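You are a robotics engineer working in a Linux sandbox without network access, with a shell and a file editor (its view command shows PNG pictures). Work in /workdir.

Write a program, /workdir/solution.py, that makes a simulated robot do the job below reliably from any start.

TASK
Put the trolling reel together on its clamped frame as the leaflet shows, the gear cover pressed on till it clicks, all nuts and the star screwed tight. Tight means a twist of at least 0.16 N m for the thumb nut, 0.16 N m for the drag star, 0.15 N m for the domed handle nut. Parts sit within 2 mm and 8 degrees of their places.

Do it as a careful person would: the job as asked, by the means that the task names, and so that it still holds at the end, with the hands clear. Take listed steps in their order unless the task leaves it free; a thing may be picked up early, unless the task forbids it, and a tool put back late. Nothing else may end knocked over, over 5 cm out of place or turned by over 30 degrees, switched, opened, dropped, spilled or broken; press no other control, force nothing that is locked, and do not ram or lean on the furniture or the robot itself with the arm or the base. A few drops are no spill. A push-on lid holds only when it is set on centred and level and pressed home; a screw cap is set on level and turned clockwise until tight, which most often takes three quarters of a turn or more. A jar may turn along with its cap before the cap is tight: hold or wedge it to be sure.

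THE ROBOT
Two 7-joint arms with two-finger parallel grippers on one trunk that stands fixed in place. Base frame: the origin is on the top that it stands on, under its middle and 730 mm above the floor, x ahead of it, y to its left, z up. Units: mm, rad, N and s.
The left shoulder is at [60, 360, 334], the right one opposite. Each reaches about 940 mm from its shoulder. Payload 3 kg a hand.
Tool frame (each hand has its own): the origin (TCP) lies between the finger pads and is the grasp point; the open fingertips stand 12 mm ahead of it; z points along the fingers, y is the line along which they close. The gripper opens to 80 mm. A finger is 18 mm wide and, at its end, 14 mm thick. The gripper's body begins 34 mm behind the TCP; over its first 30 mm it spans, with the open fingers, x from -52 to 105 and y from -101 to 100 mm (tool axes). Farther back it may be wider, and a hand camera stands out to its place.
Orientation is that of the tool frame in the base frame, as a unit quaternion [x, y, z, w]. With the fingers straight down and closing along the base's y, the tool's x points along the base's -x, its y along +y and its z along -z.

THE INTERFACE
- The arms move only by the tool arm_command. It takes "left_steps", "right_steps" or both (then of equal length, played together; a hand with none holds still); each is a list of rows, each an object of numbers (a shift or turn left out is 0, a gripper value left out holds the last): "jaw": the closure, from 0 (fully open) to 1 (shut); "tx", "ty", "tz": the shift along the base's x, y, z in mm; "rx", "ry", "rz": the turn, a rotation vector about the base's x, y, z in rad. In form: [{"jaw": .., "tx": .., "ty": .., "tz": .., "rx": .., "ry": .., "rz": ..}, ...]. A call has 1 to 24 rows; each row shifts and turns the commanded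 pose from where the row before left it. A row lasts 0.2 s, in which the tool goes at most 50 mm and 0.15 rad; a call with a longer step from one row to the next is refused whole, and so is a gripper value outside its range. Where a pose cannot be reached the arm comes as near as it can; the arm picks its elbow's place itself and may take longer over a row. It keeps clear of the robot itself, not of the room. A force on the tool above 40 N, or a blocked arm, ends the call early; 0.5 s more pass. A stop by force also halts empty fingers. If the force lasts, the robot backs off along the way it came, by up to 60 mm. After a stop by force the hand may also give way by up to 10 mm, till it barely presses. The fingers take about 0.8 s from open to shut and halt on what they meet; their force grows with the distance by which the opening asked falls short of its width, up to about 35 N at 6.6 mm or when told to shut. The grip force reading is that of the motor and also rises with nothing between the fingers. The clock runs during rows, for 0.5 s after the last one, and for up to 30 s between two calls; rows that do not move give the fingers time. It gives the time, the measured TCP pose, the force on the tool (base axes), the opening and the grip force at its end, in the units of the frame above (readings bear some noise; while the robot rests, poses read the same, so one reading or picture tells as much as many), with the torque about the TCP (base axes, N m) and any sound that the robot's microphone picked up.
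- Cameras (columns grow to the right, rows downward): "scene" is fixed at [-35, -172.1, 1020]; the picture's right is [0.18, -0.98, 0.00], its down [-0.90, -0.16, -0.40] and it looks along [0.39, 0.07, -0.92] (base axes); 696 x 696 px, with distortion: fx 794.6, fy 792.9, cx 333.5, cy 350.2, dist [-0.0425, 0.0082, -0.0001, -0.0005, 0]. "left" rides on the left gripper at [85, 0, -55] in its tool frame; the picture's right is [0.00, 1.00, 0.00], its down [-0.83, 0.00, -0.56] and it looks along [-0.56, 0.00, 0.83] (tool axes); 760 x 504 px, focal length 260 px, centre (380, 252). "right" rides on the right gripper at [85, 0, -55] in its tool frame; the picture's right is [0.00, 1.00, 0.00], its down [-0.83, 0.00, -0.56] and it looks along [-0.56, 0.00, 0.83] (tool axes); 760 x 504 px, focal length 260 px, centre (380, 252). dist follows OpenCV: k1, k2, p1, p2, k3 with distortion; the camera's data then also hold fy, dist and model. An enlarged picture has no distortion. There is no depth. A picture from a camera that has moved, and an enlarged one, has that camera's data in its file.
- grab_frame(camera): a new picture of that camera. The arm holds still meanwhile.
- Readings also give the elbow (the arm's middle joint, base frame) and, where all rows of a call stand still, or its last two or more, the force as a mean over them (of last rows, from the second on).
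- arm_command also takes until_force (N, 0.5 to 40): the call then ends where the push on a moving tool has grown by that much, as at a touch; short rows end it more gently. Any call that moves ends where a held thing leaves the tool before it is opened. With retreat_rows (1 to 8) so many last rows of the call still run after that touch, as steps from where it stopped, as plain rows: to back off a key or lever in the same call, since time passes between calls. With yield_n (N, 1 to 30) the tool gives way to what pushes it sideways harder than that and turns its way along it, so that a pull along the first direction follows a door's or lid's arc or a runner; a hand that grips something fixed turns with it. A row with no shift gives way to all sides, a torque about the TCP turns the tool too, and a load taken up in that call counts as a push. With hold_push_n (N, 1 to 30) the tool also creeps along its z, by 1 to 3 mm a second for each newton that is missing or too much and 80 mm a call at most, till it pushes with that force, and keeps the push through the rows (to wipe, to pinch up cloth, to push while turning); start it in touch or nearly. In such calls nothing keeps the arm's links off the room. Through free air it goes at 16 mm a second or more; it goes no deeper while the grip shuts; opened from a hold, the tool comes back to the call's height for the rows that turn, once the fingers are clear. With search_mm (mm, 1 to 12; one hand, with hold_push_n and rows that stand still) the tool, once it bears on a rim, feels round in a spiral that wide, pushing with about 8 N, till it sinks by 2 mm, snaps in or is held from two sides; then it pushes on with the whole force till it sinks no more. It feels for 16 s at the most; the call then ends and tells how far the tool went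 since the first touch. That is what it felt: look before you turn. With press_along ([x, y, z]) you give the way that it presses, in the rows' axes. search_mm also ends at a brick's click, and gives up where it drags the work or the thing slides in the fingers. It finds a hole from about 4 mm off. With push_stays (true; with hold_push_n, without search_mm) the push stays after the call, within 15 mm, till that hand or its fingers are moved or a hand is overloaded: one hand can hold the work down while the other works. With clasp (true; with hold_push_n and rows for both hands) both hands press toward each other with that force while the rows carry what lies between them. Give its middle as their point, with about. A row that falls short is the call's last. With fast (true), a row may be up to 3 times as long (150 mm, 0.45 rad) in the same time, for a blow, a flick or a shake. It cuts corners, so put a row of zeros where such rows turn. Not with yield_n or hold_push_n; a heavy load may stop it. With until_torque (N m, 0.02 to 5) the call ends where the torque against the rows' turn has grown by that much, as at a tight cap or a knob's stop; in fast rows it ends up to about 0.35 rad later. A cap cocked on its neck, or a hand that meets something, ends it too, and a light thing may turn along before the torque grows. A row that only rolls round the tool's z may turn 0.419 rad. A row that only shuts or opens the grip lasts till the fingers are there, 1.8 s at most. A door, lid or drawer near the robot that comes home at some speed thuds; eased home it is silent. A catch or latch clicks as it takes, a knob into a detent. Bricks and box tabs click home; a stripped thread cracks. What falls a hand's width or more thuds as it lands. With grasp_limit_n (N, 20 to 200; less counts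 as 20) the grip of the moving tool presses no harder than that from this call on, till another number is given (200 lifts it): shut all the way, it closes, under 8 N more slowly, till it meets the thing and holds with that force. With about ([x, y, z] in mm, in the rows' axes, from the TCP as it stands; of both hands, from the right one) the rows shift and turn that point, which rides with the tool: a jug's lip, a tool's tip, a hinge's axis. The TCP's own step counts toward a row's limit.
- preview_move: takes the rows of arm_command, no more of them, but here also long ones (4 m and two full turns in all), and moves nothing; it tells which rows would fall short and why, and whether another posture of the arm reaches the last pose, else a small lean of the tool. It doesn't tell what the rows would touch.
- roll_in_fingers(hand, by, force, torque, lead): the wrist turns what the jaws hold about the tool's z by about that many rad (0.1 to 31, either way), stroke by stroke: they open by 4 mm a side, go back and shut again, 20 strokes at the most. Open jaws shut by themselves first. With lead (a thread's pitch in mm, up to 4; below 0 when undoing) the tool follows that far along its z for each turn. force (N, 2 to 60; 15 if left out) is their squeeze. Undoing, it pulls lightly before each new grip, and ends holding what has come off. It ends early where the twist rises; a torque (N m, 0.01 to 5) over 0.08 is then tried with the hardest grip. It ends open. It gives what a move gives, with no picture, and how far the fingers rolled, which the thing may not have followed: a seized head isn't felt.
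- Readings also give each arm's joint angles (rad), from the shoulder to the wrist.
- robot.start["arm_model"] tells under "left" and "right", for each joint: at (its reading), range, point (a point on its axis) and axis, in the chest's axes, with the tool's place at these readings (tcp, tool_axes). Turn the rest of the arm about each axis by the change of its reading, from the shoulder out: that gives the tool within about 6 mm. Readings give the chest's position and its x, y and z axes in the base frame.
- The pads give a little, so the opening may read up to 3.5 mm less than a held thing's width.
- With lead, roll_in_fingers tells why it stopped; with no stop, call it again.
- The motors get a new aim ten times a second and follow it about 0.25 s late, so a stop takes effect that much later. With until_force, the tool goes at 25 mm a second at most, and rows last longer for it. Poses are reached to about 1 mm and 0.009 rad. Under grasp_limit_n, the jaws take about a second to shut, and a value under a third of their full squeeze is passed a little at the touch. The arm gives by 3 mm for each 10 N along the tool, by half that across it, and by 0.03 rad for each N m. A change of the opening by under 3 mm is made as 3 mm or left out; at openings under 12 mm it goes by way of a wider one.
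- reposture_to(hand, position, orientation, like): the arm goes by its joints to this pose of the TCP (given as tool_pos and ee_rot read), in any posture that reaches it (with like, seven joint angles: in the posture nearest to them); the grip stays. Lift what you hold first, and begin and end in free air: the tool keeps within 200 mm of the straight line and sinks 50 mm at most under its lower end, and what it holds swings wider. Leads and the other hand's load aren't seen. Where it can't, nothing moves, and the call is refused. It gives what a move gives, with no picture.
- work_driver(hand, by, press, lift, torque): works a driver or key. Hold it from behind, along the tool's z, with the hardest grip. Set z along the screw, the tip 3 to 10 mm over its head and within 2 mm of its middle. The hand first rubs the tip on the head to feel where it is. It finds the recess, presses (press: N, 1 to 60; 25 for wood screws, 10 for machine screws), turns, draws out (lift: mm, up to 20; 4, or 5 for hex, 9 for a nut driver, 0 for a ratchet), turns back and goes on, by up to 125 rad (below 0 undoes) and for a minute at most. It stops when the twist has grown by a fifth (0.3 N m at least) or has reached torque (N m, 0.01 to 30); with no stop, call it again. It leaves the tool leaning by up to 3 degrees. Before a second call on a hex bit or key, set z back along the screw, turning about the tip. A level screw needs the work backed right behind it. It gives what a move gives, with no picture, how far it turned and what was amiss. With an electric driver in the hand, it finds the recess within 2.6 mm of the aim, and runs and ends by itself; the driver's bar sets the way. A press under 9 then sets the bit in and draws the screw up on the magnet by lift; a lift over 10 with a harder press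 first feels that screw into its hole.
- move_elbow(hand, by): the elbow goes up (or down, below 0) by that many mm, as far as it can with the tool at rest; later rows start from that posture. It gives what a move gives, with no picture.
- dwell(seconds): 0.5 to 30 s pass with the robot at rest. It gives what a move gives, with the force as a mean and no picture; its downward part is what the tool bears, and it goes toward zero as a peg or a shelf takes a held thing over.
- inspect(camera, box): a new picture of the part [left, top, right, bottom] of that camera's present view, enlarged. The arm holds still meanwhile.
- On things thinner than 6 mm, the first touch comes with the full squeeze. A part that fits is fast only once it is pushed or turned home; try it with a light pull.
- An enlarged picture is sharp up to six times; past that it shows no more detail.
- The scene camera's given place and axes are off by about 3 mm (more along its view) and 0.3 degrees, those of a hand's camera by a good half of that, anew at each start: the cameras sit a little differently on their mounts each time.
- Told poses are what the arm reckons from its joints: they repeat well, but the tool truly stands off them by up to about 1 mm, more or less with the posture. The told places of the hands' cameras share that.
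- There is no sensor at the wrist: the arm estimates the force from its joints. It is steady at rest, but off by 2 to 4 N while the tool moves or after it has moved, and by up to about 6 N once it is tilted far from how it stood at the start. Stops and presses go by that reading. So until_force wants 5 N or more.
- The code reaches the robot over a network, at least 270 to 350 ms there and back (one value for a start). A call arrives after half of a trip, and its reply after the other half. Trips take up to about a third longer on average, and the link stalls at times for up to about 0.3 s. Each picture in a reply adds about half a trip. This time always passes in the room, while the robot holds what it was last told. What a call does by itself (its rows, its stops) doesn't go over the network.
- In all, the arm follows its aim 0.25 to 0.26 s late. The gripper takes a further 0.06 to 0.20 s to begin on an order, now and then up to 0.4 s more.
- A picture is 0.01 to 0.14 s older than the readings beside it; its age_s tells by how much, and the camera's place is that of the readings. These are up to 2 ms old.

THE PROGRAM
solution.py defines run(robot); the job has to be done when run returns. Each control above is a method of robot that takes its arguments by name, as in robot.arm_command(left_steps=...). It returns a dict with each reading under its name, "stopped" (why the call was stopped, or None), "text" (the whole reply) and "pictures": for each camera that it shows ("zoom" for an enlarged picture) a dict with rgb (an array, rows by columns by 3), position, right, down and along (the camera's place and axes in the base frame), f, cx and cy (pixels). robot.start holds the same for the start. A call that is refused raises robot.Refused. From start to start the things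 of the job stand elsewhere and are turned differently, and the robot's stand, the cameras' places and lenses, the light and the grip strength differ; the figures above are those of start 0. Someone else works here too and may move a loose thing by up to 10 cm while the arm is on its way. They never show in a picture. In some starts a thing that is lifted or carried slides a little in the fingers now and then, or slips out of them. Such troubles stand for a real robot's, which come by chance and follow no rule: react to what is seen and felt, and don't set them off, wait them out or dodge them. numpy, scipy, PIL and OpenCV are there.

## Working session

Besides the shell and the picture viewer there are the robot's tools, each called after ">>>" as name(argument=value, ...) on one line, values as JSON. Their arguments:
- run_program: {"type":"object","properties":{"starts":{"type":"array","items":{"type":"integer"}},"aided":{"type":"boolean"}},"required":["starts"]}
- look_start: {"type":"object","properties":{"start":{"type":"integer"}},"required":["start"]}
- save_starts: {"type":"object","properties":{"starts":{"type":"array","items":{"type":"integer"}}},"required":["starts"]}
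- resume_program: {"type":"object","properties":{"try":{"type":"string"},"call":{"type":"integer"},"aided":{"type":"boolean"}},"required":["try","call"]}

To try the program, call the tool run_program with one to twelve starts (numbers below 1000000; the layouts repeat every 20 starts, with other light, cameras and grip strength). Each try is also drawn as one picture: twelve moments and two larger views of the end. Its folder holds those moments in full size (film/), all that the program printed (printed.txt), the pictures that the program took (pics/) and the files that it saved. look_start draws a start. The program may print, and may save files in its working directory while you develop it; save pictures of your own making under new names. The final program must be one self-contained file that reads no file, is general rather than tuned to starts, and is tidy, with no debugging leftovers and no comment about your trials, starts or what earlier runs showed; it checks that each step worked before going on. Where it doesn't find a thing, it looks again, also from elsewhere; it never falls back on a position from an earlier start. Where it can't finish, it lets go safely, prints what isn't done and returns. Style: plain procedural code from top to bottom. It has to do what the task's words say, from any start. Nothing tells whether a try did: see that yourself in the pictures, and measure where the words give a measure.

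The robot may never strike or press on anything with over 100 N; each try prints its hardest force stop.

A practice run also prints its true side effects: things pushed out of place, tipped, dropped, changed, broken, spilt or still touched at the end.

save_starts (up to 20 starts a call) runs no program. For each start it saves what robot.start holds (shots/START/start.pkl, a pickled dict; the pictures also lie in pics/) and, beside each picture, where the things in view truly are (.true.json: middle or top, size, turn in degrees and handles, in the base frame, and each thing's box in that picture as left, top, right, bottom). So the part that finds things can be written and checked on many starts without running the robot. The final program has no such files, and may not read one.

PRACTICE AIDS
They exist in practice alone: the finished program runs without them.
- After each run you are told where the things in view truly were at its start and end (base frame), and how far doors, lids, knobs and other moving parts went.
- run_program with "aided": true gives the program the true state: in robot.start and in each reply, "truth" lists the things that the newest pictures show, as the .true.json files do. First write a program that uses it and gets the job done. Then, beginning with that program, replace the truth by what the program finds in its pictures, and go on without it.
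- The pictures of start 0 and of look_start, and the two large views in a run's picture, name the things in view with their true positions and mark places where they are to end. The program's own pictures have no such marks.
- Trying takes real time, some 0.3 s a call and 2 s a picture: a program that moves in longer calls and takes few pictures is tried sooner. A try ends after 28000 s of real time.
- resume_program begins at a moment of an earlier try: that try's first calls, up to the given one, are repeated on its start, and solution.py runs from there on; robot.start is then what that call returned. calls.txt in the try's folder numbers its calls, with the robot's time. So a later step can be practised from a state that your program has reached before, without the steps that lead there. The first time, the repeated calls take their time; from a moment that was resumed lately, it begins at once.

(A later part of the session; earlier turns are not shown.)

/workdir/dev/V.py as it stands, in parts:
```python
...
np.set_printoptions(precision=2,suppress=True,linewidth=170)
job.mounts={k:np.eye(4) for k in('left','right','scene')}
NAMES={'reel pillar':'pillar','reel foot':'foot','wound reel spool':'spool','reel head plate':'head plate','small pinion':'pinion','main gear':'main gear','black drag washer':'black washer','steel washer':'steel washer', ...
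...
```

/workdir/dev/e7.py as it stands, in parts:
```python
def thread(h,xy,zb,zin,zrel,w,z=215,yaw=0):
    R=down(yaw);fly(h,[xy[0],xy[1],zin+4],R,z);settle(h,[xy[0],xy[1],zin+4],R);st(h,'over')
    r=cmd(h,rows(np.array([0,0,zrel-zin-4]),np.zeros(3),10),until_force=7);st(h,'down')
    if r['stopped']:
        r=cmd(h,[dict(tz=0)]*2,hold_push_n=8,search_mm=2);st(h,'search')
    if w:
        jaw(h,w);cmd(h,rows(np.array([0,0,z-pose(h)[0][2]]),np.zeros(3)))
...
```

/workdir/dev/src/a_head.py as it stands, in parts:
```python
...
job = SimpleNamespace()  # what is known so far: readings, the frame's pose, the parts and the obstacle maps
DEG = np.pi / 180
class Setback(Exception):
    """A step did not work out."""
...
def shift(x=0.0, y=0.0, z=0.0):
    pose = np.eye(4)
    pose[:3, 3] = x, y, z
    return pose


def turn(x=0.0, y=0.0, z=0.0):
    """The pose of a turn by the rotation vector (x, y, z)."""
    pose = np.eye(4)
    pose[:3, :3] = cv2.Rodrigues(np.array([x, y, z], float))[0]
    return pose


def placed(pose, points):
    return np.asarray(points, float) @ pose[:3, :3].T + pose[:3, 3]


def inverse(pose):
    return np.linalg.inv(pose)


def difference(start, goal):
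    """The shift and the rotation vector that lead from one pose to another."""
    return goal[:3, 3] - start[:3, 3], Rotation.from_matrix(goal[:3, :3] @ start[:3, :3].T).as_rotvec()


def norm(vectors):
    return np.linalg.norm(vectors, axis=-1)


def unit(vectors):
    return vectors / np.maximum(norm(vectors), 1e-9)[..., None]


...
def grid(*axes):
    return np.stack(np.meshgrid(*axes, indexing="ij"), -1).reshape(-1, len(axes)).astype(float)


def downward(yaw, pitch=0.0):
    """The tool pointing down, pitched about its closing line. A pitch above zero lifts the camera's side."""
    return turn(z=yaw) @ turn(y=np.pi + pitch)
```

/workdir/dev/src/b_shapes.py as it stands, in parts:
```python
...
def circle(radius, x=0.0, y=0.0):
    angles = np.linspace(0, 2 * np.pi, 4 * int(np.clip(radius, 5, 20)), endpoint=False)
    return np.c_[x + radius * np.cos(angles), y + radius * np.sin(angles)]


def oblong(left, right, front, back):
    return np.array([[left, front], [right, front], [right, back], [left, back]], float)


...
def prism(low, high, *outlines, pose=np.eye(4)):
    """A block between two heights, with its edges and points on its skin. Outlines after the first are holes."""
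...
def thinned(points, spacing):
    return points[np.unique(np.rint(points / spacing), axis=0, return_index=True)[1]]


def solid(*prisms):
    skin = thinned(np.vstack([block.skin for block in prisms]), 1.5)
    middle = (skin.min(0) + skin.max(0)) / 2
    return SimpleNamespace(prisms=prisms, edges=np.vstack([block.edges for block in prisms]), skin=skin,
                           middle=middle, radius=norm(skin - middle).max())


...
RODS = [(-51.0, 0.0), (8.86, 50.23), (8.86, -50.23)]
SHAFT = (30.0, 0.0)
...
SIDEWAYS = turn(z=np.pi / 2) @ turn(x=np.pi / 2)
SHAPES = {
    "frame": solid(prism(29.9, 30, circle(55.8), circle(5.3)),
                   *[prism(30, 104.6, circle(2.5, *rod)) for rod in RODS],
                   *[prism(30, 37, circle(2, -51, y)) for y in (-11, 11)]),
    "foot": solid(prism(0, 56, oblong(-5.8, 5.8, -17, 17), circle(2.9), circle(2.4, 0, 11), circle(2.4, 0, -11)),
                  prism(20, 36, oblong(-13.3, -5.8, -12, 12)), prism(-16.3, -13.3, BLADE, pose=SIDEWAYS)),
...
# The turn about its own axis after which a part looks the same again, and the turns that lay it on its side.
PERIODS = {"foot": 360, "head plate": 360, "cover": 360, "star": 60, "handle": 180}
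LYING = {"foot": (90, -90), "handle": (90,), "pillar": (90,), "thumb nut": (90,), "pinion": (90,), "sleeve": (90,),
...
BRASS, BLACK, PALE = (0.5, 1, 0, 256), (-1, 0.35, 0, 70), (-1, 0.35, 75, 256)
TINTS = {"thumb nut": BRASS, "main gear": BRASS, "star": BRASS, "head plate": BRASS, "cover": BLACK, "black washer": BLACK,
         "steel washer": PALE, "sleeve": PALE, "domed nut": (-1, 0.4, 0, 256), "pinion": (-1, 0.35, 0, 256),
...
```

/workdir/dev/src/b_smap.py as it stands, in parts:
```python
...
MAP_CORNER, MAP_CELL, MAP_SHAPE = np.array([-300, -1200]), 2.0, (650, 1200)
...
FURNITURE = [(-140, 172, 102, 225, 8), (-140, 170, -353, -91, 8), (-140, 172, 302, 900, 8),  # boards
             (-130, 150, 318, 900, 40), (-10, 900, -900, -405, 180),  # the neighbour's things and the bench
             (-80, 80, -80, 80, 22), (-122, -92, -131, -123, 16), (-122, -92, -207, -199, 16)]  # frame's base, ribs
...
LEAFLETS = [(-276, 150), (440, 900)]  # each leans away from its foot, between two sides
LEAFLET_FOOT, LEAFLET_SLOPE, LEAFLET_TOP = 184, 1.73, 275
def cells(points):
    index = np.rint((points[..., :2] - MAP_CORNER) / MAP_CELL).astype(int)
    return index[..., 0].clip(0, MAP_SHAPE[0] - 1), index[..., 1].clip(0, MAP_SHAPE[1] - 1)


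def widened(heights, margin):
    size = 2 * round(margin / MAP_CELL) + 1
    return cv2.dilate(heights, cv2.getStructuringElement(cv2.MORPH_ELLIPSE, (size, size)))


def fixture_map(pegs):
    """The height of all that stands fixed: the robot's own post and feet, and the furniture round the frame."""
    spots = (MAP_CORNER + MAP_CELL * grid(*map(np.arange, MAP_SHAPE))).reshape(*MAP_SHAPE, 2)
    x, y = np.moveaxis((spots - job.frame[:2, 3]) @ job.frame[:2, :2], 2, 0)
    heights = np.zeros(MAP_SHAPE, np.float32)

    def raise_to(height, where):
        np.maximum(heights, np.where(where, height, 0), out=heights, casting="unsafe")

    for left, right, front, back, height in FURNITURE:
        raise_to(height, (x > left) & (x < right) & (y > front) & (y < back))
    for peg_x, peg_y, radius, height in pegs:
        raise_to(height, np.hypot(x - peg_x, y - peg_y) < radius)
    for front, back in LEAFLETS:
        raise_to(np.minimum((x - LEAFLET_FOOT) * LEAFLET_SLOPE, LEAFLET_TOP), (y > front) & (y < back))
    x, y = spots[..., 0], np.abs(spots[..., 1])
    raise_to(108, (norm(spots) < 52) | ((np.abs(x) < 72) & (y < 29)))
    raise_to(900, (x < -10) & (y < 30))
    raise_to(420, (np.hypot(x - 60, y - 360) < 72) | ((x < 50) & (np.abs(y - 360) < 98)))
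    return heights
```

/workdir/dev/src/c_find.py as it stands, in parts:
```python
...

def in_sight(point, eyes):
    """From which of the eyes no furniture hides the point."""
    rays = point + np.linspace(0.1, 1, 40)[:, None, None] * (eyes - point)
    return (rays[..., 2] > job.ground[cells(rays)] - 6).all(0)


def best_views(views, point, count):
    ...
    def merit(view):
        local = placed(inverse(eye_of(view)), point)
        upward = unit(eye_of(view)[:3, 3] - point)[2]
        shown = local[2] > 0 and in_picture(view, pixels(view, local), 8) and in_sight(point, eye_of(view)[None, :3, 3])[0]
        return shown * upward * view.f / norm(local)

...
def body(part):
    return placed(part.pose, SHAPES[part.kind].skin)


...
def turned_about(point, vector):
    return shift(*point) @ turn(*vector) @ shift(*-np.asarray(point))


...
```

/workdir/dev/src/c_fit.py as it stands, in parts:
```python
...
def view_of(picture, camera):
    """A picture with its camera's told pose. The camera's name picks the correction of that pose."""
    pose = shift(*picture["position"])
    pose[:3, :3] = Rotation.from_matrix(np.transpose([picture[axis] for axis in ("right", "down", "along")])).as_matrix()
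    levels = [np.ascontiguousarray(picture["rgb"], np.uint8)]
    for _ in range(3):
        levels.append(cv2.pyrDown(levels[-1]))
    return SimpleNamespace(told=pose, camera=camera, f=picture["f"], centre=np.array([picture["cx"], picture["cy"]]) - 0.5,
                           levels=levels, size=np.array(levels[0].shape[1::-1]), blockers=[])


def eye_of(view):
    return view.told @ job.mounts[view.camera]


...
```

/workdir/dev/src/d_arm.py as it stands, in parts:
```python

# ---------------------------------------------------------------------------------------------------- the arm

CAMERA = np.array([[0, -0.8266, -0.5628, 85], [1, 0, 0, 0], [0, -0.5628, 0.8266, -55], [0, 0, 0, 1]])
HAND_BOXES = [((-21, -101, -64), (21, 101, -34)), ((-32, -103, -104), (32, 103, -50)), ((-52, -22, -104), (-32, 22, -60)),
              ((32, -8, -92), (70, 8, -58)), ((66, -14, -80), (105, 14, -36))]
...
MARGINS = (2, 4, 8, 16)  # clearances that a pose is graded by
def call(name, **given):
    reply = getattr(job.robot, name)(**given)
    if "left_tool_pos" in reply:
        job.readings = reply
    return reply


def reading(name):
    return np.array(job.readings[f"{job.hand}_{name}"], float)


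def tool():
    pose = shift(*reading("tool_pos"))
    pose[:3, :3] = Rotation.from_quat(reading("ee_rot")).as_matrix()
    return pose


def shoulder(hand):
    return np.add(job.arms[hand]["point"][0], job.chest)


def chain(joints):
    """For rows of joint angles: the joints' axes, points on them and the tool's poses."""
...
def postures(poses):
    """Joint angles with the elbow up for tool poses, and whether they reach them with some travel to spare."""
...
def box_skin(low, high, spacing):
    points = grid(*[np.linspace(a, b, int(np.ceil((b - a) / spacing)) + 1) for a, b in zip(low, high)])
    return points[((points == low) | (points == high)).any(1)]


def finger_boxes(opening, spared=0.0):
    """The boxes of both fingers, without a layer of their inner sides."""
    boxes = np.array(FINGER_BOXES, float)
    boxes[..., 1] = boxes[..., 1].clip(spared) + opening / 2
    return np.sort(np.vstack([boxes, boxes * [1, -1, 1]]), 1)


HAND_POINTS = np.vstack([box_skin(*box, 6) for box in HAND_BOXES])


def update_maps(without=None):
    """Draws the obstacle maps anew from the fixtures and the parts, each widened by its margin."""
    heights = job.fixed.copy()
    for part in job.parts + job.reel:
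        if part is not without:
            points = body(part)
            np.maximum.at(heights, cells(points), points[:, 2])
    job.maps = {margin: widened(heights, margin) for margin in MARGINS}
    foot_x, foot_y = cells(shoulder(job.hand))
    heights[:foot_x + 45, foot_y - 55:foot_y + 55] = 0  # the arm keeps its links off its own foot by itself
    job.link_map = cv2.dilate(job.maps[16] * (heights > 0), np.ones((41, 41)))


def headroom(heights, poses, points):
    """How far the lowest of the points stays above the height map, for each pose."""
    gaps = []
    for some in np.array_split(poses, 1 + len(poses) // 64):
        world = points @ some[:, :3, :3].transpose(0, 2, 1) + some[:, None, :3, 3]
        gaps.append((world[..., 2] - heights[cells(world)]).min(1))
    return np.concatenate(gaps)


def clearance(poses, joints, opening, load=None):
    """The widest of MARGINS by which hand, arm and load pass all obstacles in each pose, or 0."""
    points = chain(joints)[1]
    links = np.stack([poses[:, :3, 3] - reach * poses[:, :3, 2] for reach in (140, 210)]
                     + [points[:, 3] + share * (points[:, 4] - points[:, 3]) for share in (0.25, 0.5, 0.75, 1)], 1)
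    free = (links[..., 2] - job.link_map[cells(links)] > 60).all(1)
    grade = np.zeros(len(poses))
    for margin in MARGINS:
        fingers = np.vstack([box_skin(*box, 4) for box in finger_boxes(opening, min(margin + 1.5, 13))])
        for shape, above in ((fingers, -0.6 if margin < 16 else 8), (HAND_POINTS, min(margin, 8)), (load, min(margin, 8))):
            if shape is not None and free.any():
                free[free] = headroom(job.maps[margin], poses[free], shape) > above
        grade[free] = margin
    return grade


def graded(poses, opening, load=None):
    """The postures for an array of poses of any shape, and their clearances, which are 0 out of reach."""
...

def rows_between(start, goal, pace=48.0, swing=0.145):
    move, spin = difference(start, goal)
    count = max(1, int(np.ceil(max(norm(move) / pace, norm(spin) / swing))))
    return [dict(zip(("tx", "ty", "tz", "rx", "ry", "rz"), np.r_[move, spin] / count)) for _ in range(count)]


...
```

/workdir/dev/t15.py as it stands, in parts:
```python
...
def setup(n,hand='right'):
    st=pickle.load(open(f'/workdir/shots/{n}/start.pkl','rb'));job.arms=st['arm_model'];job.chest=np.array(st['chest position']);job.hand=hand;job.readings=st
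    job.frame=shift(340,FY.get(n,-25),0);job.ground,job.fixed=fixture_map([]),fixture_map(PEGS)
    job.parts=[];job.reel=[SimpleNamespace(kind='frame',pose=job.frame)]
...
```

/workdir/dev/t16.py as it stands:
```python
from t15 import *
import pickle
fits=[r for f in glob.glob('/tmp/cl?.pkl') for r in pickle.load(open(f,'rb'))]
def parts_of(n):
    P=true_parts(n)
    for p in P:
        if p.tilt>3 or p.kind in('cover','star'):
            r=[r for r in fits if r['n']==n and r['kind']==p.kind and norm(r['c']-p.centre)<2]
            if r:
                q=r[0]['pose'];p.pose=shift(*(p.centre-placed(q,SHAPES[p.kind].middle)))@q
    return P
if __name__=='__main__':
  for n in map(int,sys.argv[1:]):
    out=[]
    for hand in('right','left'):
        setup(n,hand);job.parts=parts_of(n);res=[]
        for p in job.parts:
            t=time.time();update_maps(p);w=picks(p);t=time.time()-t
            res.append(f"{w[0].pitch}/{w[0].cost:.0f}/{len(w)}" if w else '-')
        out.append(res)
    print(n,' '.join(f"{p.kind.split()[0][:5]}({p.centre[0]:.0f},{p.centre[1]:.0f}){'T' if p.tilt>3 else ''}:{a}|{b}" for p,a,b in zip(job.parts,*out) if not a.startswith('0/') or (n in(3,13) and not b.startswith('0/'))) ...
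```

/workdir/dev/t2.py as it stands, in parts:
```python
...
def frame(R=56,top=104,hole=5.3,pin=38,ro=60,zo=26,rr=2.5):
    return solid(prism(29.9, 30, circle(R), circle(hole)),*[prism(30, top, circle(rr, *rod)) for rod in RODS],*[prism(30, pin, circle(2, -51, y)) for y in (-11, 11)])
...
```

```bash
cd /workdir/dev/src && python3 - <<'E'
import re
def sub(f,a,b,n=1):
    s=open(f).read();assert a in s,(f,a);open(f,'w').write(s.replace(a,b) if n==0 else s.replace(a,b,n))
# shapes
sub('b_shapes.py','''SHAPES = {
    "frame"''','''SHAPES = {
    "stand": solid(prism(0, 22, oblong(-80, 80, -80, 80)), prism(22, 30, circle(57), circle(5.3))),
    "frame"''')
sub('b_shapes.py','PERIODS = {"foot"','PERIODS = {"stand": 90, "foot"')
sub('b_shapes.py','TINTS = {"thumb nut": BRASS,','TINTS = {"stand": (0.15, 1, 0, 256), "thumb nut": BRASS,')
# map
s=open('b_smap.py').read()
a=s.index('def fixture_map');b=s.index('# ------',a) if '# ------' in s[a:] else len(s)
s=s[:a]+'''def map_spots():
    return (MAP_CORNER + MAP_CELL * grid(*map(np.arange, MAP_SHAPE))).reshape(*MAP_SHAPE, 2)


def robot_map():
    """The height of the robot's own post, mast and feet, and of the scene camera where that stands low."""
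    spots, camera = map_spots(), job.robot.start["pictures"]["scene"]["position"]
    x, y = spots[..., 0], np.abs(spots[..., 1])
    return np.select([(x < -10) & (y < 30), (norm(spots - camera[:2]) < 100) & (camera[2] < 750),
                      (np.hypot(x - 60, y - 360) < 72) | ((x < 50) & (np.abs(y - 360) < 98)),
                      (norm(spots) < 52) | ((np.abs(x) < 72) & (y < 29))], [900, 900, 420, 108]).astype(np.float32)


def fixture_map(pegs):
    """The height of all that stands fixed: the robot and the furniture round the frame."""
    x, y = np.moveaxis((map_spots() - job.frame[:2, 3]) @ job.frame[:2, :2], 2, 0)
    blocks = [(height, (x > left) & (x < right) & (y > front) & (y < back)) for left, right, front, back, height in FURNITURE]
    blocks += [(height, np.hypot(x - peg_x, y - peg_y) < radius) for peg_x, peg_y, radius, height in pegs]
    blocks += [(np.minimum((x - LEAFLET_FOOT) * LEAFLET_SLOPE, LEAFLET_TOP), (y > front) & (y < back)) for front, back in LEAFLETS]
    heights = robot_map()
    for height, where in blocks:
        np.maximum(heights, height * where, out=heights, casting="unsafe")
    return heights
'''+s[b:]
open('b_smap.py','w').write(s)
sub('c_fit.py','''    pose = shift(*picture["position"])
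''','''    pose = shift(*(picture["position"] + job.biases[camera]))
''')
sub('c_find.py','''def in_sight(point, eyes):
    """From which of the eyes no furniture hides the point."""
    rays = point + np.linspace(0.1, 1, 40)[:, None, None] * (eyes - point)
    return (rays[..., 2] > job.ground[cells(rays)] - 6).all(0)''','''def in_sight(point, eyes, heights):
    """From which of the eyes nothing on the height map hides the point."""
    rays = point + np.linspace(0.2, 1, 40)[:, None, None] * (eyes - point)
    return (rays[..., 2] > heights[cells(rays)] - 6).all(0)''')
sub('c_find.py','in_sight(point, eye_of(view)[None, :3, 3])[0]','in_sight(point, eye_of(view)[None, :3, 3], job.ground)[0]')
# arm
sub('d_arm.py','pose = shift(*reading("tool_pos"))','pose = shift(*(reading("tool_pos") + job.biases[job.hand]))')
s=open('d_arm.py').read()
a=s.index('def update_maps');b=s.index('def headroom')
s=s[:a]+'''def update_maps(without=None):
    """Draws the obstacle maps anew from the fixtures and the parts, each widened by its margin."""
    heights = np.maximum(job.fixed, job.unseen)
    for part in job.parts + job.reel:
        if part is not without:
            points = body(part)
            np.maximum.at(heights, cells(points), points[:, 2])
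    job.maps = {margin: widened(heights, margin) for margin in MARGINS}
    job.link_maps = {}
    for hand in HANDS:
        (foot_x, foot_y), others = cells(shoulder(hand)), job.maps[16].copy()
        others[:foot_x + 50, foot_y - 60:foot_y + 60] = 0  # the arm keeps its links off its own foot by itself
        job.link_maps[hand] = cv2.dilate(others, np.ones((41, 41)))


'''+s[b:]
s=s.replace('job.link_map[cells(links)]','job.link_maps[job.hand][cells(links)]')
s=s.replace('CAMERA = np.array','HANDS = ("right", "left")\nCAMERA = np.array')
a=s.index('def rows_between')
s=s[:a]+'''def effort(poses, joints):
    """A cost for going to each pose. It grows with the joints' travel, and with each failure near that pose."""
    cost = np.abs(joints - reading("joint angles")).max(1) / 2
    for hand, failed in job.failures:
        near = (norm(poses[:, :3, 3] - failed[:3, 3]) < 60) & (norm(poses[:, :3, 0] - failed[:3, 0]) < 0.6)
        cost += 3 * (hand == job.hand) * near * (1 + (norm(poses[:, :3, 2] - failed[:3, 2]) < 0.1))
    return cost


def rows_between(start, goal, pace=48.0, swing=0.145):
    move, spin = difference(start, goal)
    count = max(1, int(np.ceil(max(norm(move) / pace, norm(spin) / swing))))
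    return [dict(zip(("tx", "ty", "tz", "rx", "ry", "rz"), np.r_[move, spin] / count)) for _ in range(count)]


def rows_down(depth, pace):
    return rows_between(np.eye(4), shift(z=-depth), pace)


def jaw_row(opening):
    return {"jaw": 1 - min(opening, 80) / 80}


def play(rows, **how):
    """Runs rows of any number. The reply is that of the last call; a stop ends them."""
    for first in range(0, len(rows), 24):
        reply = call("arm_command", **{job.hand + "_steps": rows[first:first + 24]}, **how)
        if reply["stopped"]:
            break
    return reply


def checked(reply):
    if reply["stopped"]:
        raise Setback(f"the hand was stopped: {reply['stopped']}")


def settle(goal):
    """Takes the tool straight to a pose nearby, and corrects it till it is there."""
    for _ in range(3):
        checked(play(rows_between(tool(), goal)))
        move, spin = difference(tool(), goal)
        if norm(move[:2]) < 0.5 and norm(spin) < 0.008:
            break
    if norm(move) > 3 or norm(spin) > 0.04:
        raise Setback("the hand fell short of its pose")


def corner(pose, joints, height):
    """A pose in reach at the height over the given one, and its posture. Near the shoulder it lies farther out."""
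    if pose[2, 3] >= height:
        return pose, joints
    outward = unit((pose[:3, 3] - shoulder(job.hand)) * [1, 1, 0])
    poses = [shift(*(out * outward + [0, 0, height - pose[2, 3]])) @ pose for out in (0, 15, 30, 50, 80, -20, -50)]
    found, reached = postures(poses)
    reached &= np.abs(found[:, 6] - joints[6]) < 2
    return (poses[reached.argmax()], found[reached.argmax()]) if reached.any() else (pose, joints)


def route(start, goal, opening, load):
    """The lowest clear way up, across by the joints and down: its two corners and the posture at the second."""
    first, last = reading("joint angles"), postures(goal)[0][0]
    lowest = 0
    if norm(goal[:2, 3] - start[:2, 3]) > 130:  # a long way also passes over parts that may have been moved into it
        lowest = max([body(part)[:, 2].max() for part in job.parts] + [45]) + 12 + (15 if load is None else load[:, 2].max())
    for margin, height in product((16, 4), lowest + np.array([0, 40, 70, 110, 150, 190, 230, 280, 340, 400])):
        (lifted, second), (above, third) = corner(start, first, height), corner(goal, last, height)
        sweep = np.vstack([np.linspace(first, second, 20), np.linspace(third, last, 20),
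                           np.linspace(second, third, 8 + int(40 * np.abs(third - second).max()))])
        poses = np.vstack([np.linspace(start, lifted, 20), np.linspace(above, goal, 20), chain(sweep[40:])[2]])
        aside = [norm(poses[:, :2, 3] - end[:2, 3]) + 100 * norm(poses[:, :3, 0] - end[:3, 0]) for end in (start, goal)]
        needed = np.select([aside[0] < 5, np.minimum(*aside) < 30], [0, 2], margin)
        if (clearance(poses, sweep, opening, load) >= needed).all():
            return lifted, above, third
    raise Setback("there is no clear way for the hand")


def travel(goal, opening=None):
    """Takes the tool to a pose by a clear way, with what it holds. Empty fingers go to the opening as it sets off."""
    job.aim, start = goal, tool()
    load = placed(inverse(job.held.grip), thinned(SHAPES[job.held.part.kind].skin, 3)) if job.held else None
    lifted, above, joints = route(start, goal, max(opening or 0, reading("grip_width")), load)
    rows = rows_between(start, lifted) if lifted[2, 3] > start[2, 3] else []
    if opening and abs(opening - reading("grip_width")) > 2:
        rows.append(jaw_row(opening))
    if rows:
        checked(play(rows))
    checked(call("reposture_to", hand=job.hand, position=above[:3, 3] - job.biases[job.hand], like=joints,
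                 orientation=Rotation.from_matrix(above[:3, :3]).as_quat()))
    if above[2, 3] > goal[2, 3]:
        checked(play(rows_between(tool(), goal)))


def travel_to_best(poses, costs, opening=None, margin=4):
    """Goes to the cheapest of the poses that the hand can get to, and gives its number."""
    joints, grade = graded(poses, max(opening or 0, reading("grip_width")))
    for _ in range(6):
        total = np.where(grade >= margin, costs + effort(poses, joints) + 8 / np.maximum(grade, 1), np.inf)
        if np.isinf(total.min()):
            break
        try:
            travel(poses[total.argmin()], opening)
            return total.argmin()
        except Setback:
            job.failures.append((job.hand, job.aim))
            grade[total.argmin()] = 0
            if job.readings["stopped"]:
                raise
    raise Setback("the hand found no place to go to")


def park():
    """Takes the working hand out of the way, to its own side."""
    side = 1 if job.hand == "left" else -1
    bearings = side * np.array([85, 70, 55, 40, 25]) * DEG
    poses = [shift(*shoulder(job.hand)[:2], 400) @ turn(z=bearing) @ shift(x=400) @ downward(0) for bearing in bearings]
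    travel_to_best(np.array(poses), 2.0 * np.arange(len(poses)), margin=16)


def use(hand):
    if hand != job.hand:
        park()
        job.hand = hand
'''
s=s.replace('''    reply = getattr(job.robot, name)(**given)
''','''    try:
        reply = getattr(job.robot, name)(**given)
    except job.robot.Refused as reason:
        raise Setback(f"the robot refused: {reason}") from None
''')
open('d_arm.py','w').write(s)
E
cat > e_plan.py <<'E'


# ---------------------------------------------------------------------------------------------------- planning

YAWS = np.arange(0, 360, 15)
ENDS, SIDES = np.array([90, 270]), np.array([0, 180])  # turns of the tool that close it along a part's x, or along its y
# Ways to hold each part: turns of the tool, the place between the pads, the fingertips' height over the part's bottom.
# A part is put on the reel in the first of its ways; the others serve to get it out of a tight place.
GRIPS = {"foot": [(np.r_[ENDS, SIDES], (0, 0), 40)], "pillar": [(YAWS, (0, 0), 39)], "spool": [(YAWS, (0, 0), 68)],
         "head plate": [(YAWS, SHAFT, 35)], "thumb nut": [(YAWS, (0, 0), 2.5)], "main gear": [(YAWS, (0, 0), 1.5)],
         "pinion": [(YAWS, (0, 0), 2.5)], "black washer": [(YAWS, (0, 0), -2)], "steel washer": [(YAWS, (0, 0), -2)],
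         "sleeve": [(YAWS, (0, 0), 3)], "star": [(YAWS[::4], (0, 0), 1.5)], "domed nut": [(YAWS, (0, 0), 2.5)],
         "cover": [(np.r_[SIDES, SIDES + 12, SIDES - 12], (0, 0), 11),
                   (np.r_[SIDES + 24, SIDES - 24], (0, 0), 11), (np.r_[ENDS, ENDS + 15, ENDS - 15], (-8.3, 0), 11)],
         "handle": [(ENDS, (0, 0), 0.5), *[(YAWS, (0, y), 10) for y in (-48, 48)]]}
PITCHES = (0, 10, -10, 20, -20, 30, -30, 45, -45, 58, -58)
ROUND = ("pillar", "spool", "thumb nut", "main gear", "pinion", "black washer", "steel washer", "sleeve", "star", "domed nut")
REVERSIBLE = ("foot", "pillar", "pinion", "sleeve")  # these may stand on either end


def leaflet_steps():
    """The leaflet's steps, in order.

    Each has its part's seat, the depth by which the part is let down on to it and how far it may be left to slide by
    itself. A threaded part also has its thread's lead and the height that it is then screwed down by.
    """
    steps = [("foot", RODS[0], 30, 75, 0), *[("pillar", rod, 30, 75, 10) for rod in RODS[1:]], ("spool", (0, 0), 21, 76, 0),
             ("head plate", (0, 0), 86, 27, 0), *[("thumb nut", rod, 99, 6, 0, 0.8, 5) for rod in RODS],
             ("main gear", SHAFT, 96, 60, 24), ("pinion", (0, 0), 94, 19, 14), ("black washer", SHAFT, 106, 50, 18),
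             ("steel washer", SHAFT, 109, 47, 15), ("sleeve", SHAFT, 112, 44, 9), ("cover", SHAFT, 95.5, 61, 9),
             ("star", SHAFT, 134, 22, 0, 1.0, 6), ("handle", SHAFT, 140, 16, 0), ("domed nut", SHAFT, 150, 6, 0, 1.0, 5)]
    return [SimpleNamespace(kind=kind, seat=job.frame @ shift(*place, height), depth=depth, drop=drop, thread=thread, part=None)
            for kind, place, height, depth, drop, *thread in steps]


def grip_pose(place, tips, yaw, pitch):
    """The tool's pose on a part, with the fingers' lowest corner at the height of the tips."""
    depth = 12 - 7 * np.cos(pitch) ** 4  # where the part's axis crosses the middle of the pads
    return (shift(*place, tips + (12 - depth) * np.cos(pitch) + 9 * abs(np.sin(pitch))) @ downward(yaw, pitch)
            @ shift(z=-depth))


def pinched(kind, grip):
    """The part's width between the pads, or 0 if they miss it or if the hand would touch it elsewhere."""
    points = placed(inverse(grip), SHAPES[kind].skin)
    near = (np.abs(points[:, 0]) < 9) & (points[:, 2] > -8) & (points[:, 2] < 11.5)
    if near.sum() < 8 or abs(points[near, 1].max() + points[near, 1].min()) > 3:
        return 0
    width = np.ptp(points[near, 1])
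    boxes = np.vstack([finger_boxes(width + 2), np.add(HAND_BOXES, [[-3], [3]])])
    return 0 if ((points[:, None] > boxes[:, 0]) & (points[:, None] < boxes[:, 1])).all(2).any() else width


def grips_on(part):
    """The grips that suit the part as it lies, each with the tool's pose over it."""
    shape, top, ways = SHAPES[part.kind], body(part)[:, 2].max(), []
    ends = [part.pose] + [part.pose @ turned_about(shape.middle * [0, 0, 1], (np.pi, 0, 0))] * (part.kind in REVERSIBLE)
    for end, (number, (yaws, place, height)) in product(ends, enumerate(GRIPS[part.kind])):
        for yaw, pitch in product(yaws, PITCHES):
            grip = grip_pose(place, height, yaw * DEG, pitch * DEG)
            if (end @ grip)[2, 2] > -0.45 or abs((end @ grip)[2, 1]) > 0.3 or not (width := pinched(part.kind, grip)):
                continue
            tips = grid([-9, 0, 9], np.outer([-1, 1], width / 2 + np.array([0, 7, 14, 20])).ravel(), [12])
            rise = max(0.0, 0.7 - headroom(job.ground, (end @ grip)[None], tips)[0])
            pose = shift(z=rise) @ end @ grip
            if rise == 0 or abs(pinched(part.kind, inverse(end) @ pose) - width) < 2:
                over = shift(z=max(24, top + 12 - placed(pose, tips)[:, 2].min())) @ pose
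                ways.append(SimpleNamespace(end=end, grip=inverse(end) @ pose, over=over, width=width, yaw=yaw, pitch=pitch,
                                            grounded=rise > 0, final=number == 0 and abs(pitch) <= 30))
    return ways


def picks(ways):
    """Those of the grips that the working hand can get to, each with its opening and cost; the cheapest first."""
    found = []
    for width, play_room in product({round(way.width / 2) * 2 for way in ways}, (14, 7)):
        alike, opening = [way for way in ways if round(way.width / 2) * 2 == width], min(width + play_room, 80)
        poses = np.array([np.linspace(way.end @ way.grip, way.over, 3) for way in alike])
        joints, grade = graded(poses, opening)
        costs = effort(poses[:, 2], joints[:, 2]) + 10 / grade.min(1).clip(1, 8) + (14 - play_room) / 5
        found += [SimpleNamespace(**vars(way), hand=job.hand, opening=opening, cost=cost + abs(way.pitch) / 8)
                  for way, cost, margins, angles in zip(alike, costs, grade, joints) if margins.min() and np.ptp(angles[:, 6]) < 1]
    return sorted(found, key=lambda way: way.cost)


def puts(seats, depth, drop, grip, width):
    """The ways to let a part down on to one of the seats, the cheapest first. Each tells how far short to let go."""
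    shorts = np.unique(np.linspace(0, drop, 4))
    poses = np.array([[shift(z=rise) @ seat @ grip for rise in (*shorts, (drop + depth) / 2, depth + 10)] for seat in seats])
    joints, grade = graded(poses, width + 7)
    ways = []
    for seat, angles, margins, cost in zip(seats, joints, grade, effort(poses[:, -1], joints[:, -1])):
        ways += [SimpleNamespace(seat=seat, short=short, cost=cost + 10 / min(margins[number:].min(), 8) + short / 5)
                 for number, short in enumerate(shorts) if margins[number:].min() and np.ptp(angles[number:, 6]) < 1]
    return sorted(ways, key=lambda way: way.cost)


def reel_puts(step, grip, width):
    turns = YAWS if step.kind in ROUND else SIDES if step.kind == "handle" else [0]
    return puts([step.seat @ turn(z=yaw * DEG) for yaw in turns], step.depth, step.drop, grip, width)


def by_hands(function, *given):
    """The ways that the function finds for either hand, the cheapest first. A change of hands costs extra."""
    working, ways = job.hand, []
    for job.hand in HANDS:
        ways += [SimpleNamespace(**{**vars(way), "hand": job.hand, "cost": way.cost + 1.5 * (job.hand != working)})
                 for way in function(*given)]
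    job.hand = working
    return sorted(ways, key=lambda way: way.cost)


def direct_picks(grips, step):
    """The picks from which the working hand can go on to put the part on the reel, with the cost of both."""
    found, put_costs = [], {}
    for way in picks([way for way in grips if way.final]):
        if found and way.cost > min(other.cost for other in found) - 1:
            break
        key = (way.pitch, 0 if step.kind in ROUND else way.yaw)
        if key not in put_costs:
            put_costs[key] = [put.cost for put in reel_puts(step, way.grip, way.width)[:1]]
        found += [SimpleNamespace(**{**vars(way), "cost": way.cost + cost, "spot": None}) for cost in put_costs[key]]
    return found


def free_spots(kind, near):
    """Level places with room for a part of this kind, apart from each other; open ones near the point first."""
    size = int(SHAPES[kind].radius + 8) // 2 * 2 + 1
    level = cv2.dilate(job.maps[2], np.ones((size, size))) == cv2.erode(job.ground, np.ones((size, size)))
    room = np.minimum(MAP_CELL * cv2.distanceTransform(np.uint8(job.maps[2] < 32), cv2.DIST_L2, 3), 130)
    spots = placed(job.frame, grid(np.arange(-200, 171, 10), np.arange(-330, 291, 10), [0]))
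    spots[:, 2] = job.ground[cells(spots)]
    reach = norm(spots[:, :2] - shoulder(job.hand)[:2])
    costs = norm(spots - near) / 150 - room[cells(spots)] / 25 + (np.abs(reach - 550) - 200).clip(0) / 20
    found = []
    for spot in spots[np.argsort(costs)]:
        if level[cells(spot)] and spot[2] < 10 and all(norm(spot - other) > 70 for other in found):
            found.append(spot)
    return found


def aside_puts(kind, spot, grip, width):
    """The ways to stand a part upright on a spot."""
    middle = SHAPES[kind].middle * [1, 1, 0]
    return puts([shift(*spot) @ turn(z=yaw * DEG) @ shift(*-middle) for yaw in YAWS], 25, 0, grip, width)


def aside_picks(grips, part, step):
    """The best pick from which the working hand can stand the part where it can be taken to the reel next."""
    ways = list({(way.pitch, way.final): way for way in reversed(picks(grips))}.values())
    for spot, way in product(free_spots(part.kind, part.pose[:3, 3])[:8], sorted(ways, key=lambda way: way.cost)[:3]):
        for put in aside_puts(part.kind, spot, way.grip, way.width)[:1 if part.kind in ROUND else 12:3]:
            onward = by_hands(direct_picks, grips_on(SimpleNamespace(kind=part.kind, pose=put.seat)), step)
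            if onward:
                return [SimpleNamespace(**{**vars(way), "cost": way.cost + put.cost + onward[0].cost, "spot": put.seat})]
    return []


def plan_for(part, step):
    """The best way to take the part: for the reel if that can be done well, or else to stand it elsewhere first."""
    update_maps(without=part)
    grips = grips_on(part)
    ways = by_hands(direct_picks, grips, step) or by_hands(aside_picks, grips, part, step)
    update_maps()
    return ways[0] if ways else None


def screw_grip(step, pose, yaw, pitch):
    """The tool's pose for screwing the part, which stands in this pose. On the head plate it keeps a little higher."""
    _, place, tips = GRIPS[step.kind][0]
    height = max(pose[2, 3] + tips, step.seat[2, 3] + 1.5 if step.kind == "thumb nut" else 0)
    return shift(*step.seat[:2, 3]) @ grip_pose(place, height, yaw, pitch)


def strokes(step, opening):
    """The clear strokes for screwing the step's part: pitch, first yaw and sweep. The cheapest come first."""
    pose, spacing = step.part.pose, 60 if step.kind == "star" else 5  # the fingers go between the star's arms
    yaws, found = np.arctan2(pose[1, 0], pose[0, 0]) + np.arange(0, 360, 5) * DEG, []
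    for pitch in np.array(PITCHES[:7]) * DEG:
        poses = np.array([[screw_grip(step, shift(z=rise) @ step.seat, yaw, pitch) for rise in (-step.thread[1], 0, 20)] for yaw in yaws])
        joints, grade = graded(poses, opening)
        clear = (grade.min(1) >= 4) & (np.abs(joints[:, 0, 6] - np.roll(joints[:, 0, 6], 1)) < 1)
        for first, cost in list(enumerate(effort(poses[:, 2], joints[:, 2])))[::spacing // 5]:
            sweep = 5 * (np.argmin(np.r_[clear[first - np.arange(61)], False]) - 1) // spacing * spacing
            if sweep >= 25:
                found.append(SimpleNamespace(pitch=pitch, yaw=yaws[first], sweep=sweep * DEG, cost=cost / 2 + 400 / sweep + 8 * abs(pitch)))
    return sorted(found, key=lambda stroke: stroke.cost)
E
cd .. && python3 - <<'E'
s=open('V.py').read()
s=s.replace("job.mounts={k:np.eye(4) for k in('left','right','scene')}","job.mounts={k:np.eye(4) for k in('left','right','scene')};job.biases={k:np.zeros(3) for k in job.mounts};job.failures=[];job.unseen=0;job.held=None\nimport pickle;job.robot=SimpleNamespace(start=pickle.load(open('/workdir/shots/0/start.pkl','rb')))")
open('V.py','w').write(s)
s=open('t15.py').read()
s=s[:s.index("if __name__")].replace("job.arms=st","job.robot.start=st;job.arms=st")
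open('t15.py','w').write(s)
s=open('t16.py').read()
s=s[:s.index("if __name__")]+'''
def sequence(n,verbose=False):
    setup(n,'right');job.parts=parts_of(n);job.failures=[];out=[];T=time.time()
    for step in leaflet_steps():
        cand=[p for p in job.parts if p.kind==step.kind]
        if cand:
            p=cand[0];s=''
            for k in range(3):
                w=plan_for(p,step)
                if w is None: s+=' NONE';break
                job.hand=w.hand;s+=f" {w.hand[0]}{w.pitch}/{w.cost:.0f}"
                if w.spot is None: break
                s+=f">({w.spot[0,3]:.0f},{w.spot[1,3]:.0f})";p.pose=w.spot
            if verbose or not(s[2]=='0' and '>' not in s and w.cost<8): out.append(f"{p.kind}({p.centre[0]:.0f},{p.centre[1]:.0f}){'T' if p.tilt>3 else ''}:{s};")
            job.parts=[q for q in job.parts if q is not p]
        step.part=SimpleNamespace(kind=step.kind,pose=step.seat)
        if step.thread:
            update_maps();k=by_hands(strokes,step,62 if step.kind=='star' else 29)
            if not k: out.append('NOSTROKE '+step.kind)
            elif k[0].pitch or k[0].sweep<1.8: out.append(f"stroke {k[0].hand[0]} {k[0].pitch/DEG:.0f} {k[0].sweep/DEG:.0f};")
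            if k: job.hand=k[0].hand
            step.part.pose=shift(z=-step.thread[1])@step.seat
        job.reel.append(step.part)
    print(n,'%.0fs'%(time.time()-T),' '.join(out),flush=True)
if __name__=='__main__':
    for n in map(int,sys.argv[1:]): sequence(n)
'''
open('t16.py','w').write(s)
E
export OMP_NUM_THREADS=1; (timeout 570 python3 t16.py 0 1 2 3 4 5 6 7 8 9 > /tmp/a.txt 2>&1 &  timeout 570 python3 t16.py 10 11 12 13 14 15 16 17 18 19 > /tmp/b.txt 2>&1; wait); cat /tmp/a.txt /tmp/b.txt
```

```text
0 58s thumb nut(86,41): r58/18>(230,155) r0/4; main gear(330,-347): l0/10; pinion(249,119): l10/7; black washer(350,100): l-10/9; steel washer(293,173): l10/7; cover(468,-7): NONE; handle(134,-25): l-10/6;
1 58s main gear(330,-347): l0/10; black washer(350,100): l-10/9; steel washer(374,161): l10/6; handle(239,-47): l0/8>(410,-215) l0/4;
2 56s thumb nut(454,-45): NONE; main gear(330,-347): l0/8; black washer(350,100): l-10/9; steel washer(283,106): l10/7; cover(334,-171): l0/14>(403,-219) l0/7; handle(281,-203)T: NONE;
3 44s spool(426,-558): r-10/7; main gear(330,-547): r10/10; sleeve(205,-551): r30/8; cover(222,-196): l-10/13; star(330,-460): r10/6; handle(225,-484): l-20/11>(150,-195) l0/4;
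4 45s thumb nut(288,161): l10/5; thumb nut(110,-37): l-20/7; main gear(330,-347): l0/8; black washer(350,100): l-10/9; steel washer(244,103): l10/6; cover(325,-142): l-10/12>(418,-213) l0/6; handle(230,4): r0/10>(410,-215) r10/5;
5 29s main gear(330,-347): l0/8; black washer(350,100): l-10/9; steel washer(350,165): l10/8; sleeve(100,-58): l30/7; handle(170,63): l10/5;
6 38s foot(196,-369): l-10/7; pillar(415,-235): r-10/7; spool(450,-730): r20/6; head plate(444,-564): r10/5; thumb nut(238,-299): l-10/6; stroke l -10 60; thumb nut(496,-166): r-10/7; stroke r -20 70; main gear(330,-747): r10/9; pinion(233,-492): r45/24>(390,-235) l-20/9; black washer(350,-300): l-20/9; steel washer(262,-238): l-20/8; sleeve(149,-638): r-10/7; cover(107,-528): r45/17>(408,-623) r-10/8; star(330,-660): r-10/5; stroke r 10 120; handle(232,-769): r0/10>(410,-635) r20/7; stroke r 10 145;
7 39s thumb nut(137,30): r10/5; main gear(330,-347): l0/9; black washer(350,100): r0/8; cover(309,-134): l30/8;
8 45s thumb nut(220,4): l30/9; thumb nut(456,-82): l20/7; main gear(330,-347): l0/8; pinion(403,226): l10/5; black washer(350,100): l-10/9; steel washer(293,138): l10/6; sleeve(116,-65): l-10/6; cover(332,-165): l0/12>(403,-219) l0/7; handle(218,-140): l20/6;
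9 37s thumb nut(379,251)T: NONE; main gear(330,-347): l0/8; pinion(322,226): l-10/6; black washer(350,100): l-10/9; steel washer(350,165): l10/7; handle(228,-157): l10/5;
10 45s foot(480,-459): r0/12>(466,-449) r30/9; pillar(415,-235): r10/6; spool(450,-730): r20/6; head plate(449,-595): r10/5; thumb nut(130,-482): r45/21>(230,-665) r30/12; stroke l -10 60; thumb nut(176,-448): r58/27>(230,-665) r20/7; stroke r 20 70; main gear(330,-747): r10/9; pinion(266,-211): l-20/9; black washer(350,-300): l-20/9; steel washer(287,-260): l-20/8; sleeve(269,-692): r10/7; cover(98,-645): r10/8; star(331,-659): r10/5; stroke r 10 120; handle(282,-600)T: NONE; domed nut(234,-745): r10/5; stroke r 10 145;
11 50s foot(484,237)T: NONE; main gear(330,-347): l0/10; black washer(350,100): l-10/9; steel washer(288,153): l10/7; sleeve(221,-8): l30/8; cover(108,-27): l-20/10;
12 51s thumb nut(562,178): r-10/6; main gear(330,-347): l0/9; pinion(483,-39): NONE; black washer(350,100): l-10/9; steel washer(287,133): l10/6; sleeve(344,-148): l10/6;
13 47s main gear(330,-547): r10/11; pinion(200,-283): l0/8; sleeve(414,-548): r30/9; cover(334,-350): l-10/11; star(330,-460): r10/6; handle(188,-483)T: l-20/13>(150,-195) l0/4;
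14 34s black washer(350,100): r0/8; cover(312,-147): l30/8;
15 30s thumb nut(260,-151): l10/5; thumb nut(274,75): r-10/8; thumb nut(98,38): r-20/11; main gear(330,-347): l0/10; black washer(350,100): r0/8; cover(176,-8): l10/8;
16 36s main gear(330,-347): l0/10; pinion(316,212): l10/5; black washer(350,100): l-10/9; steel washer(350,165): l10/7; sleeve(348,-115)T: NONE; cover(167,13): r30/14; handle(219,-246): l0/7>(410,-235) l0/3;
17 41s main gear(330,-347): l0/8; pinion(599,161): l-20/8; black washer(350,100): l-10/9; steel washer(350,165): l10/7; cover(71,-202): l0/10>(140,-173) l0/6; handle(178,63): l10/7;
18 46s thumb nut(205,-4): r10/6; main gear(330,-347): l0/10; pinion(97,36): r45/21>(170,115) r0/6; black washer(350,100): r0/8; cover(467,-50): l20/12; handle(220,-107)T: l0/7>(410,-215) l0/4;
19 40s thumb nut(258,125): l10/5; thumb nut(172,56): l10/4; main gear(330,-347): l0/8; pinion(42,106): r-10/9; black washer(350,100): r0/8; sleeve(176,-288)T: NONE; cover(121,-55): r-20/9; star(330,-260): r10/5;
```

```bash
cd /workdir/dev && python3 - <<'E'
def sub(f,a,b):
    s=open(f).read();assert a in s,(f,a);open(f,'w').write(s.replace(a,b,1))
sub('src/d_arm.py','HAND_POINTS = np.vstack([box_skin(*box, 6) for box in HAND_BOXES])','HAND_POINTS = np.vstack([box_skin(*box, 6) for box in HAND_BOXES] + [prism(-160, -104, circle(45)).edges[::2, 0]])')
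sub('src/d_arm.py','''[poses[:, :3, 3] - reach * poses[:, :3, 2] for reach in (140, 210)]
                     + [points''','''[poses[:, :3, 3] - 210 * poses[:, :3, 2]]
                     + [points''')
sub('src/d_arm.py','.max(1) / 2\n    for hand, failed','.max(1) / 4\n    for hand, failed')
sub('src/e_plan.py','1.5 * (job.hand != working)','0.5 * (job.hand != working)')
sub('src/e_plan.py','cost + abs(way.pitch) / 8','cost + abs(way.pitch) / 6')
E
cat > t17.py <<'E'
from t16 import *
for n,kind,c in((2,'handle',0),(10,'handle',0),(9,'thumb nut',379),(11,'foot',0),(16,'sleeve',0),(19,'sleeve',0)):
    setup(n);job.parts=parts_of(n);p=[p for p in job.parts if p.kind==kind and p.tilt>3][0]
    update_maps(p);g=grips_on(p)
    print(n,kind,p.centre,p.tilt,'z axis',p.pose[:3,2],'x',p.pose[:3,0],'low',body(p)[:,2].min().round(1),'grips',len(g),sorted({(w.pitch) for w in g}))
    for job.hand in HANDS:
        P=np.array([w.end@w.grip for w in g]) if g else None
        if g:
            j,ok=postures(P);print('  ',job.hand,'reach',ok.sum(),'clear',[(graded(P,g[0].width+7)[1]>=m).sum() for m in(2,4)],len(picks(g)))
E
OMP_NUM_THREADS=1 python3 t17.py
```

```text
2 handle [ 281. -203.   17.] 87 z axis [ 0.99 -0.12 -0.08] x [-0.08  0.01 -1.  ] low 7.3 grips 0 []
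10 handle [ 282. -600.   17.] 87 z axis [ 0.99 -0.15  0.06] x [ 0.06 -0.01 -1.  ] low 8.1 grips 4 [-58, 58]
   right reach 3 clear [np.int64(0), np.int64(0)] 0
   left reach 0 clear [np.int64(0), np.int64(0)] 0
9 thumb nut [379. 251.  11.] 90 z axis [-0.02 -1.   -0.06] x [ 0.05  0.06 -1.  ] low -0.1 grips 8 [-58, -45, 45, 58]
   right reach 4 clear [np.int64(0), np.int64(0)] 0
   left reach 6 clear [np.int64(0), np.int64(0)] 0
11 foot [484. 237.  11.] 90 z axis [-0.19  0.98  0.01] x [-0.    0.01 -1.  ] low -0.3 grips 12 [-58, -45, -30, 30, 45, 58]
   right reach 6 clear [np.int64(0), np.int64(0)] 0
   left reach 12 clear [np.int64(0), np.int64(0)] 0
16 sleeve [ 348. -115.   15.] 15 z axis [0.   0.23 0.97] x [ 1.   -0.01  0.  ] low 5.4 grips 32 [-58, -45, -30, -20, -10, 0, 10, 20, 30, 45, 58]
   right reach 19 clear [np.int64(1), np.int64(1)] 2
   left reach 23 clear [np.int64(2), np.int64(2)] 4
19 sleeve [ 176. -288.    7.] 90 z axis [ 1.    0.05 -0.03] x [-0.03 -0.05 -1.  ] low -1.2 grips 12 [-58, -45, -30, 30, 45, 58]
   right reach 4 clear [np.int64(1), np.int64(1)] 2
   left reach 9 clear [np.int64(2), np.int64(2)] 4
```

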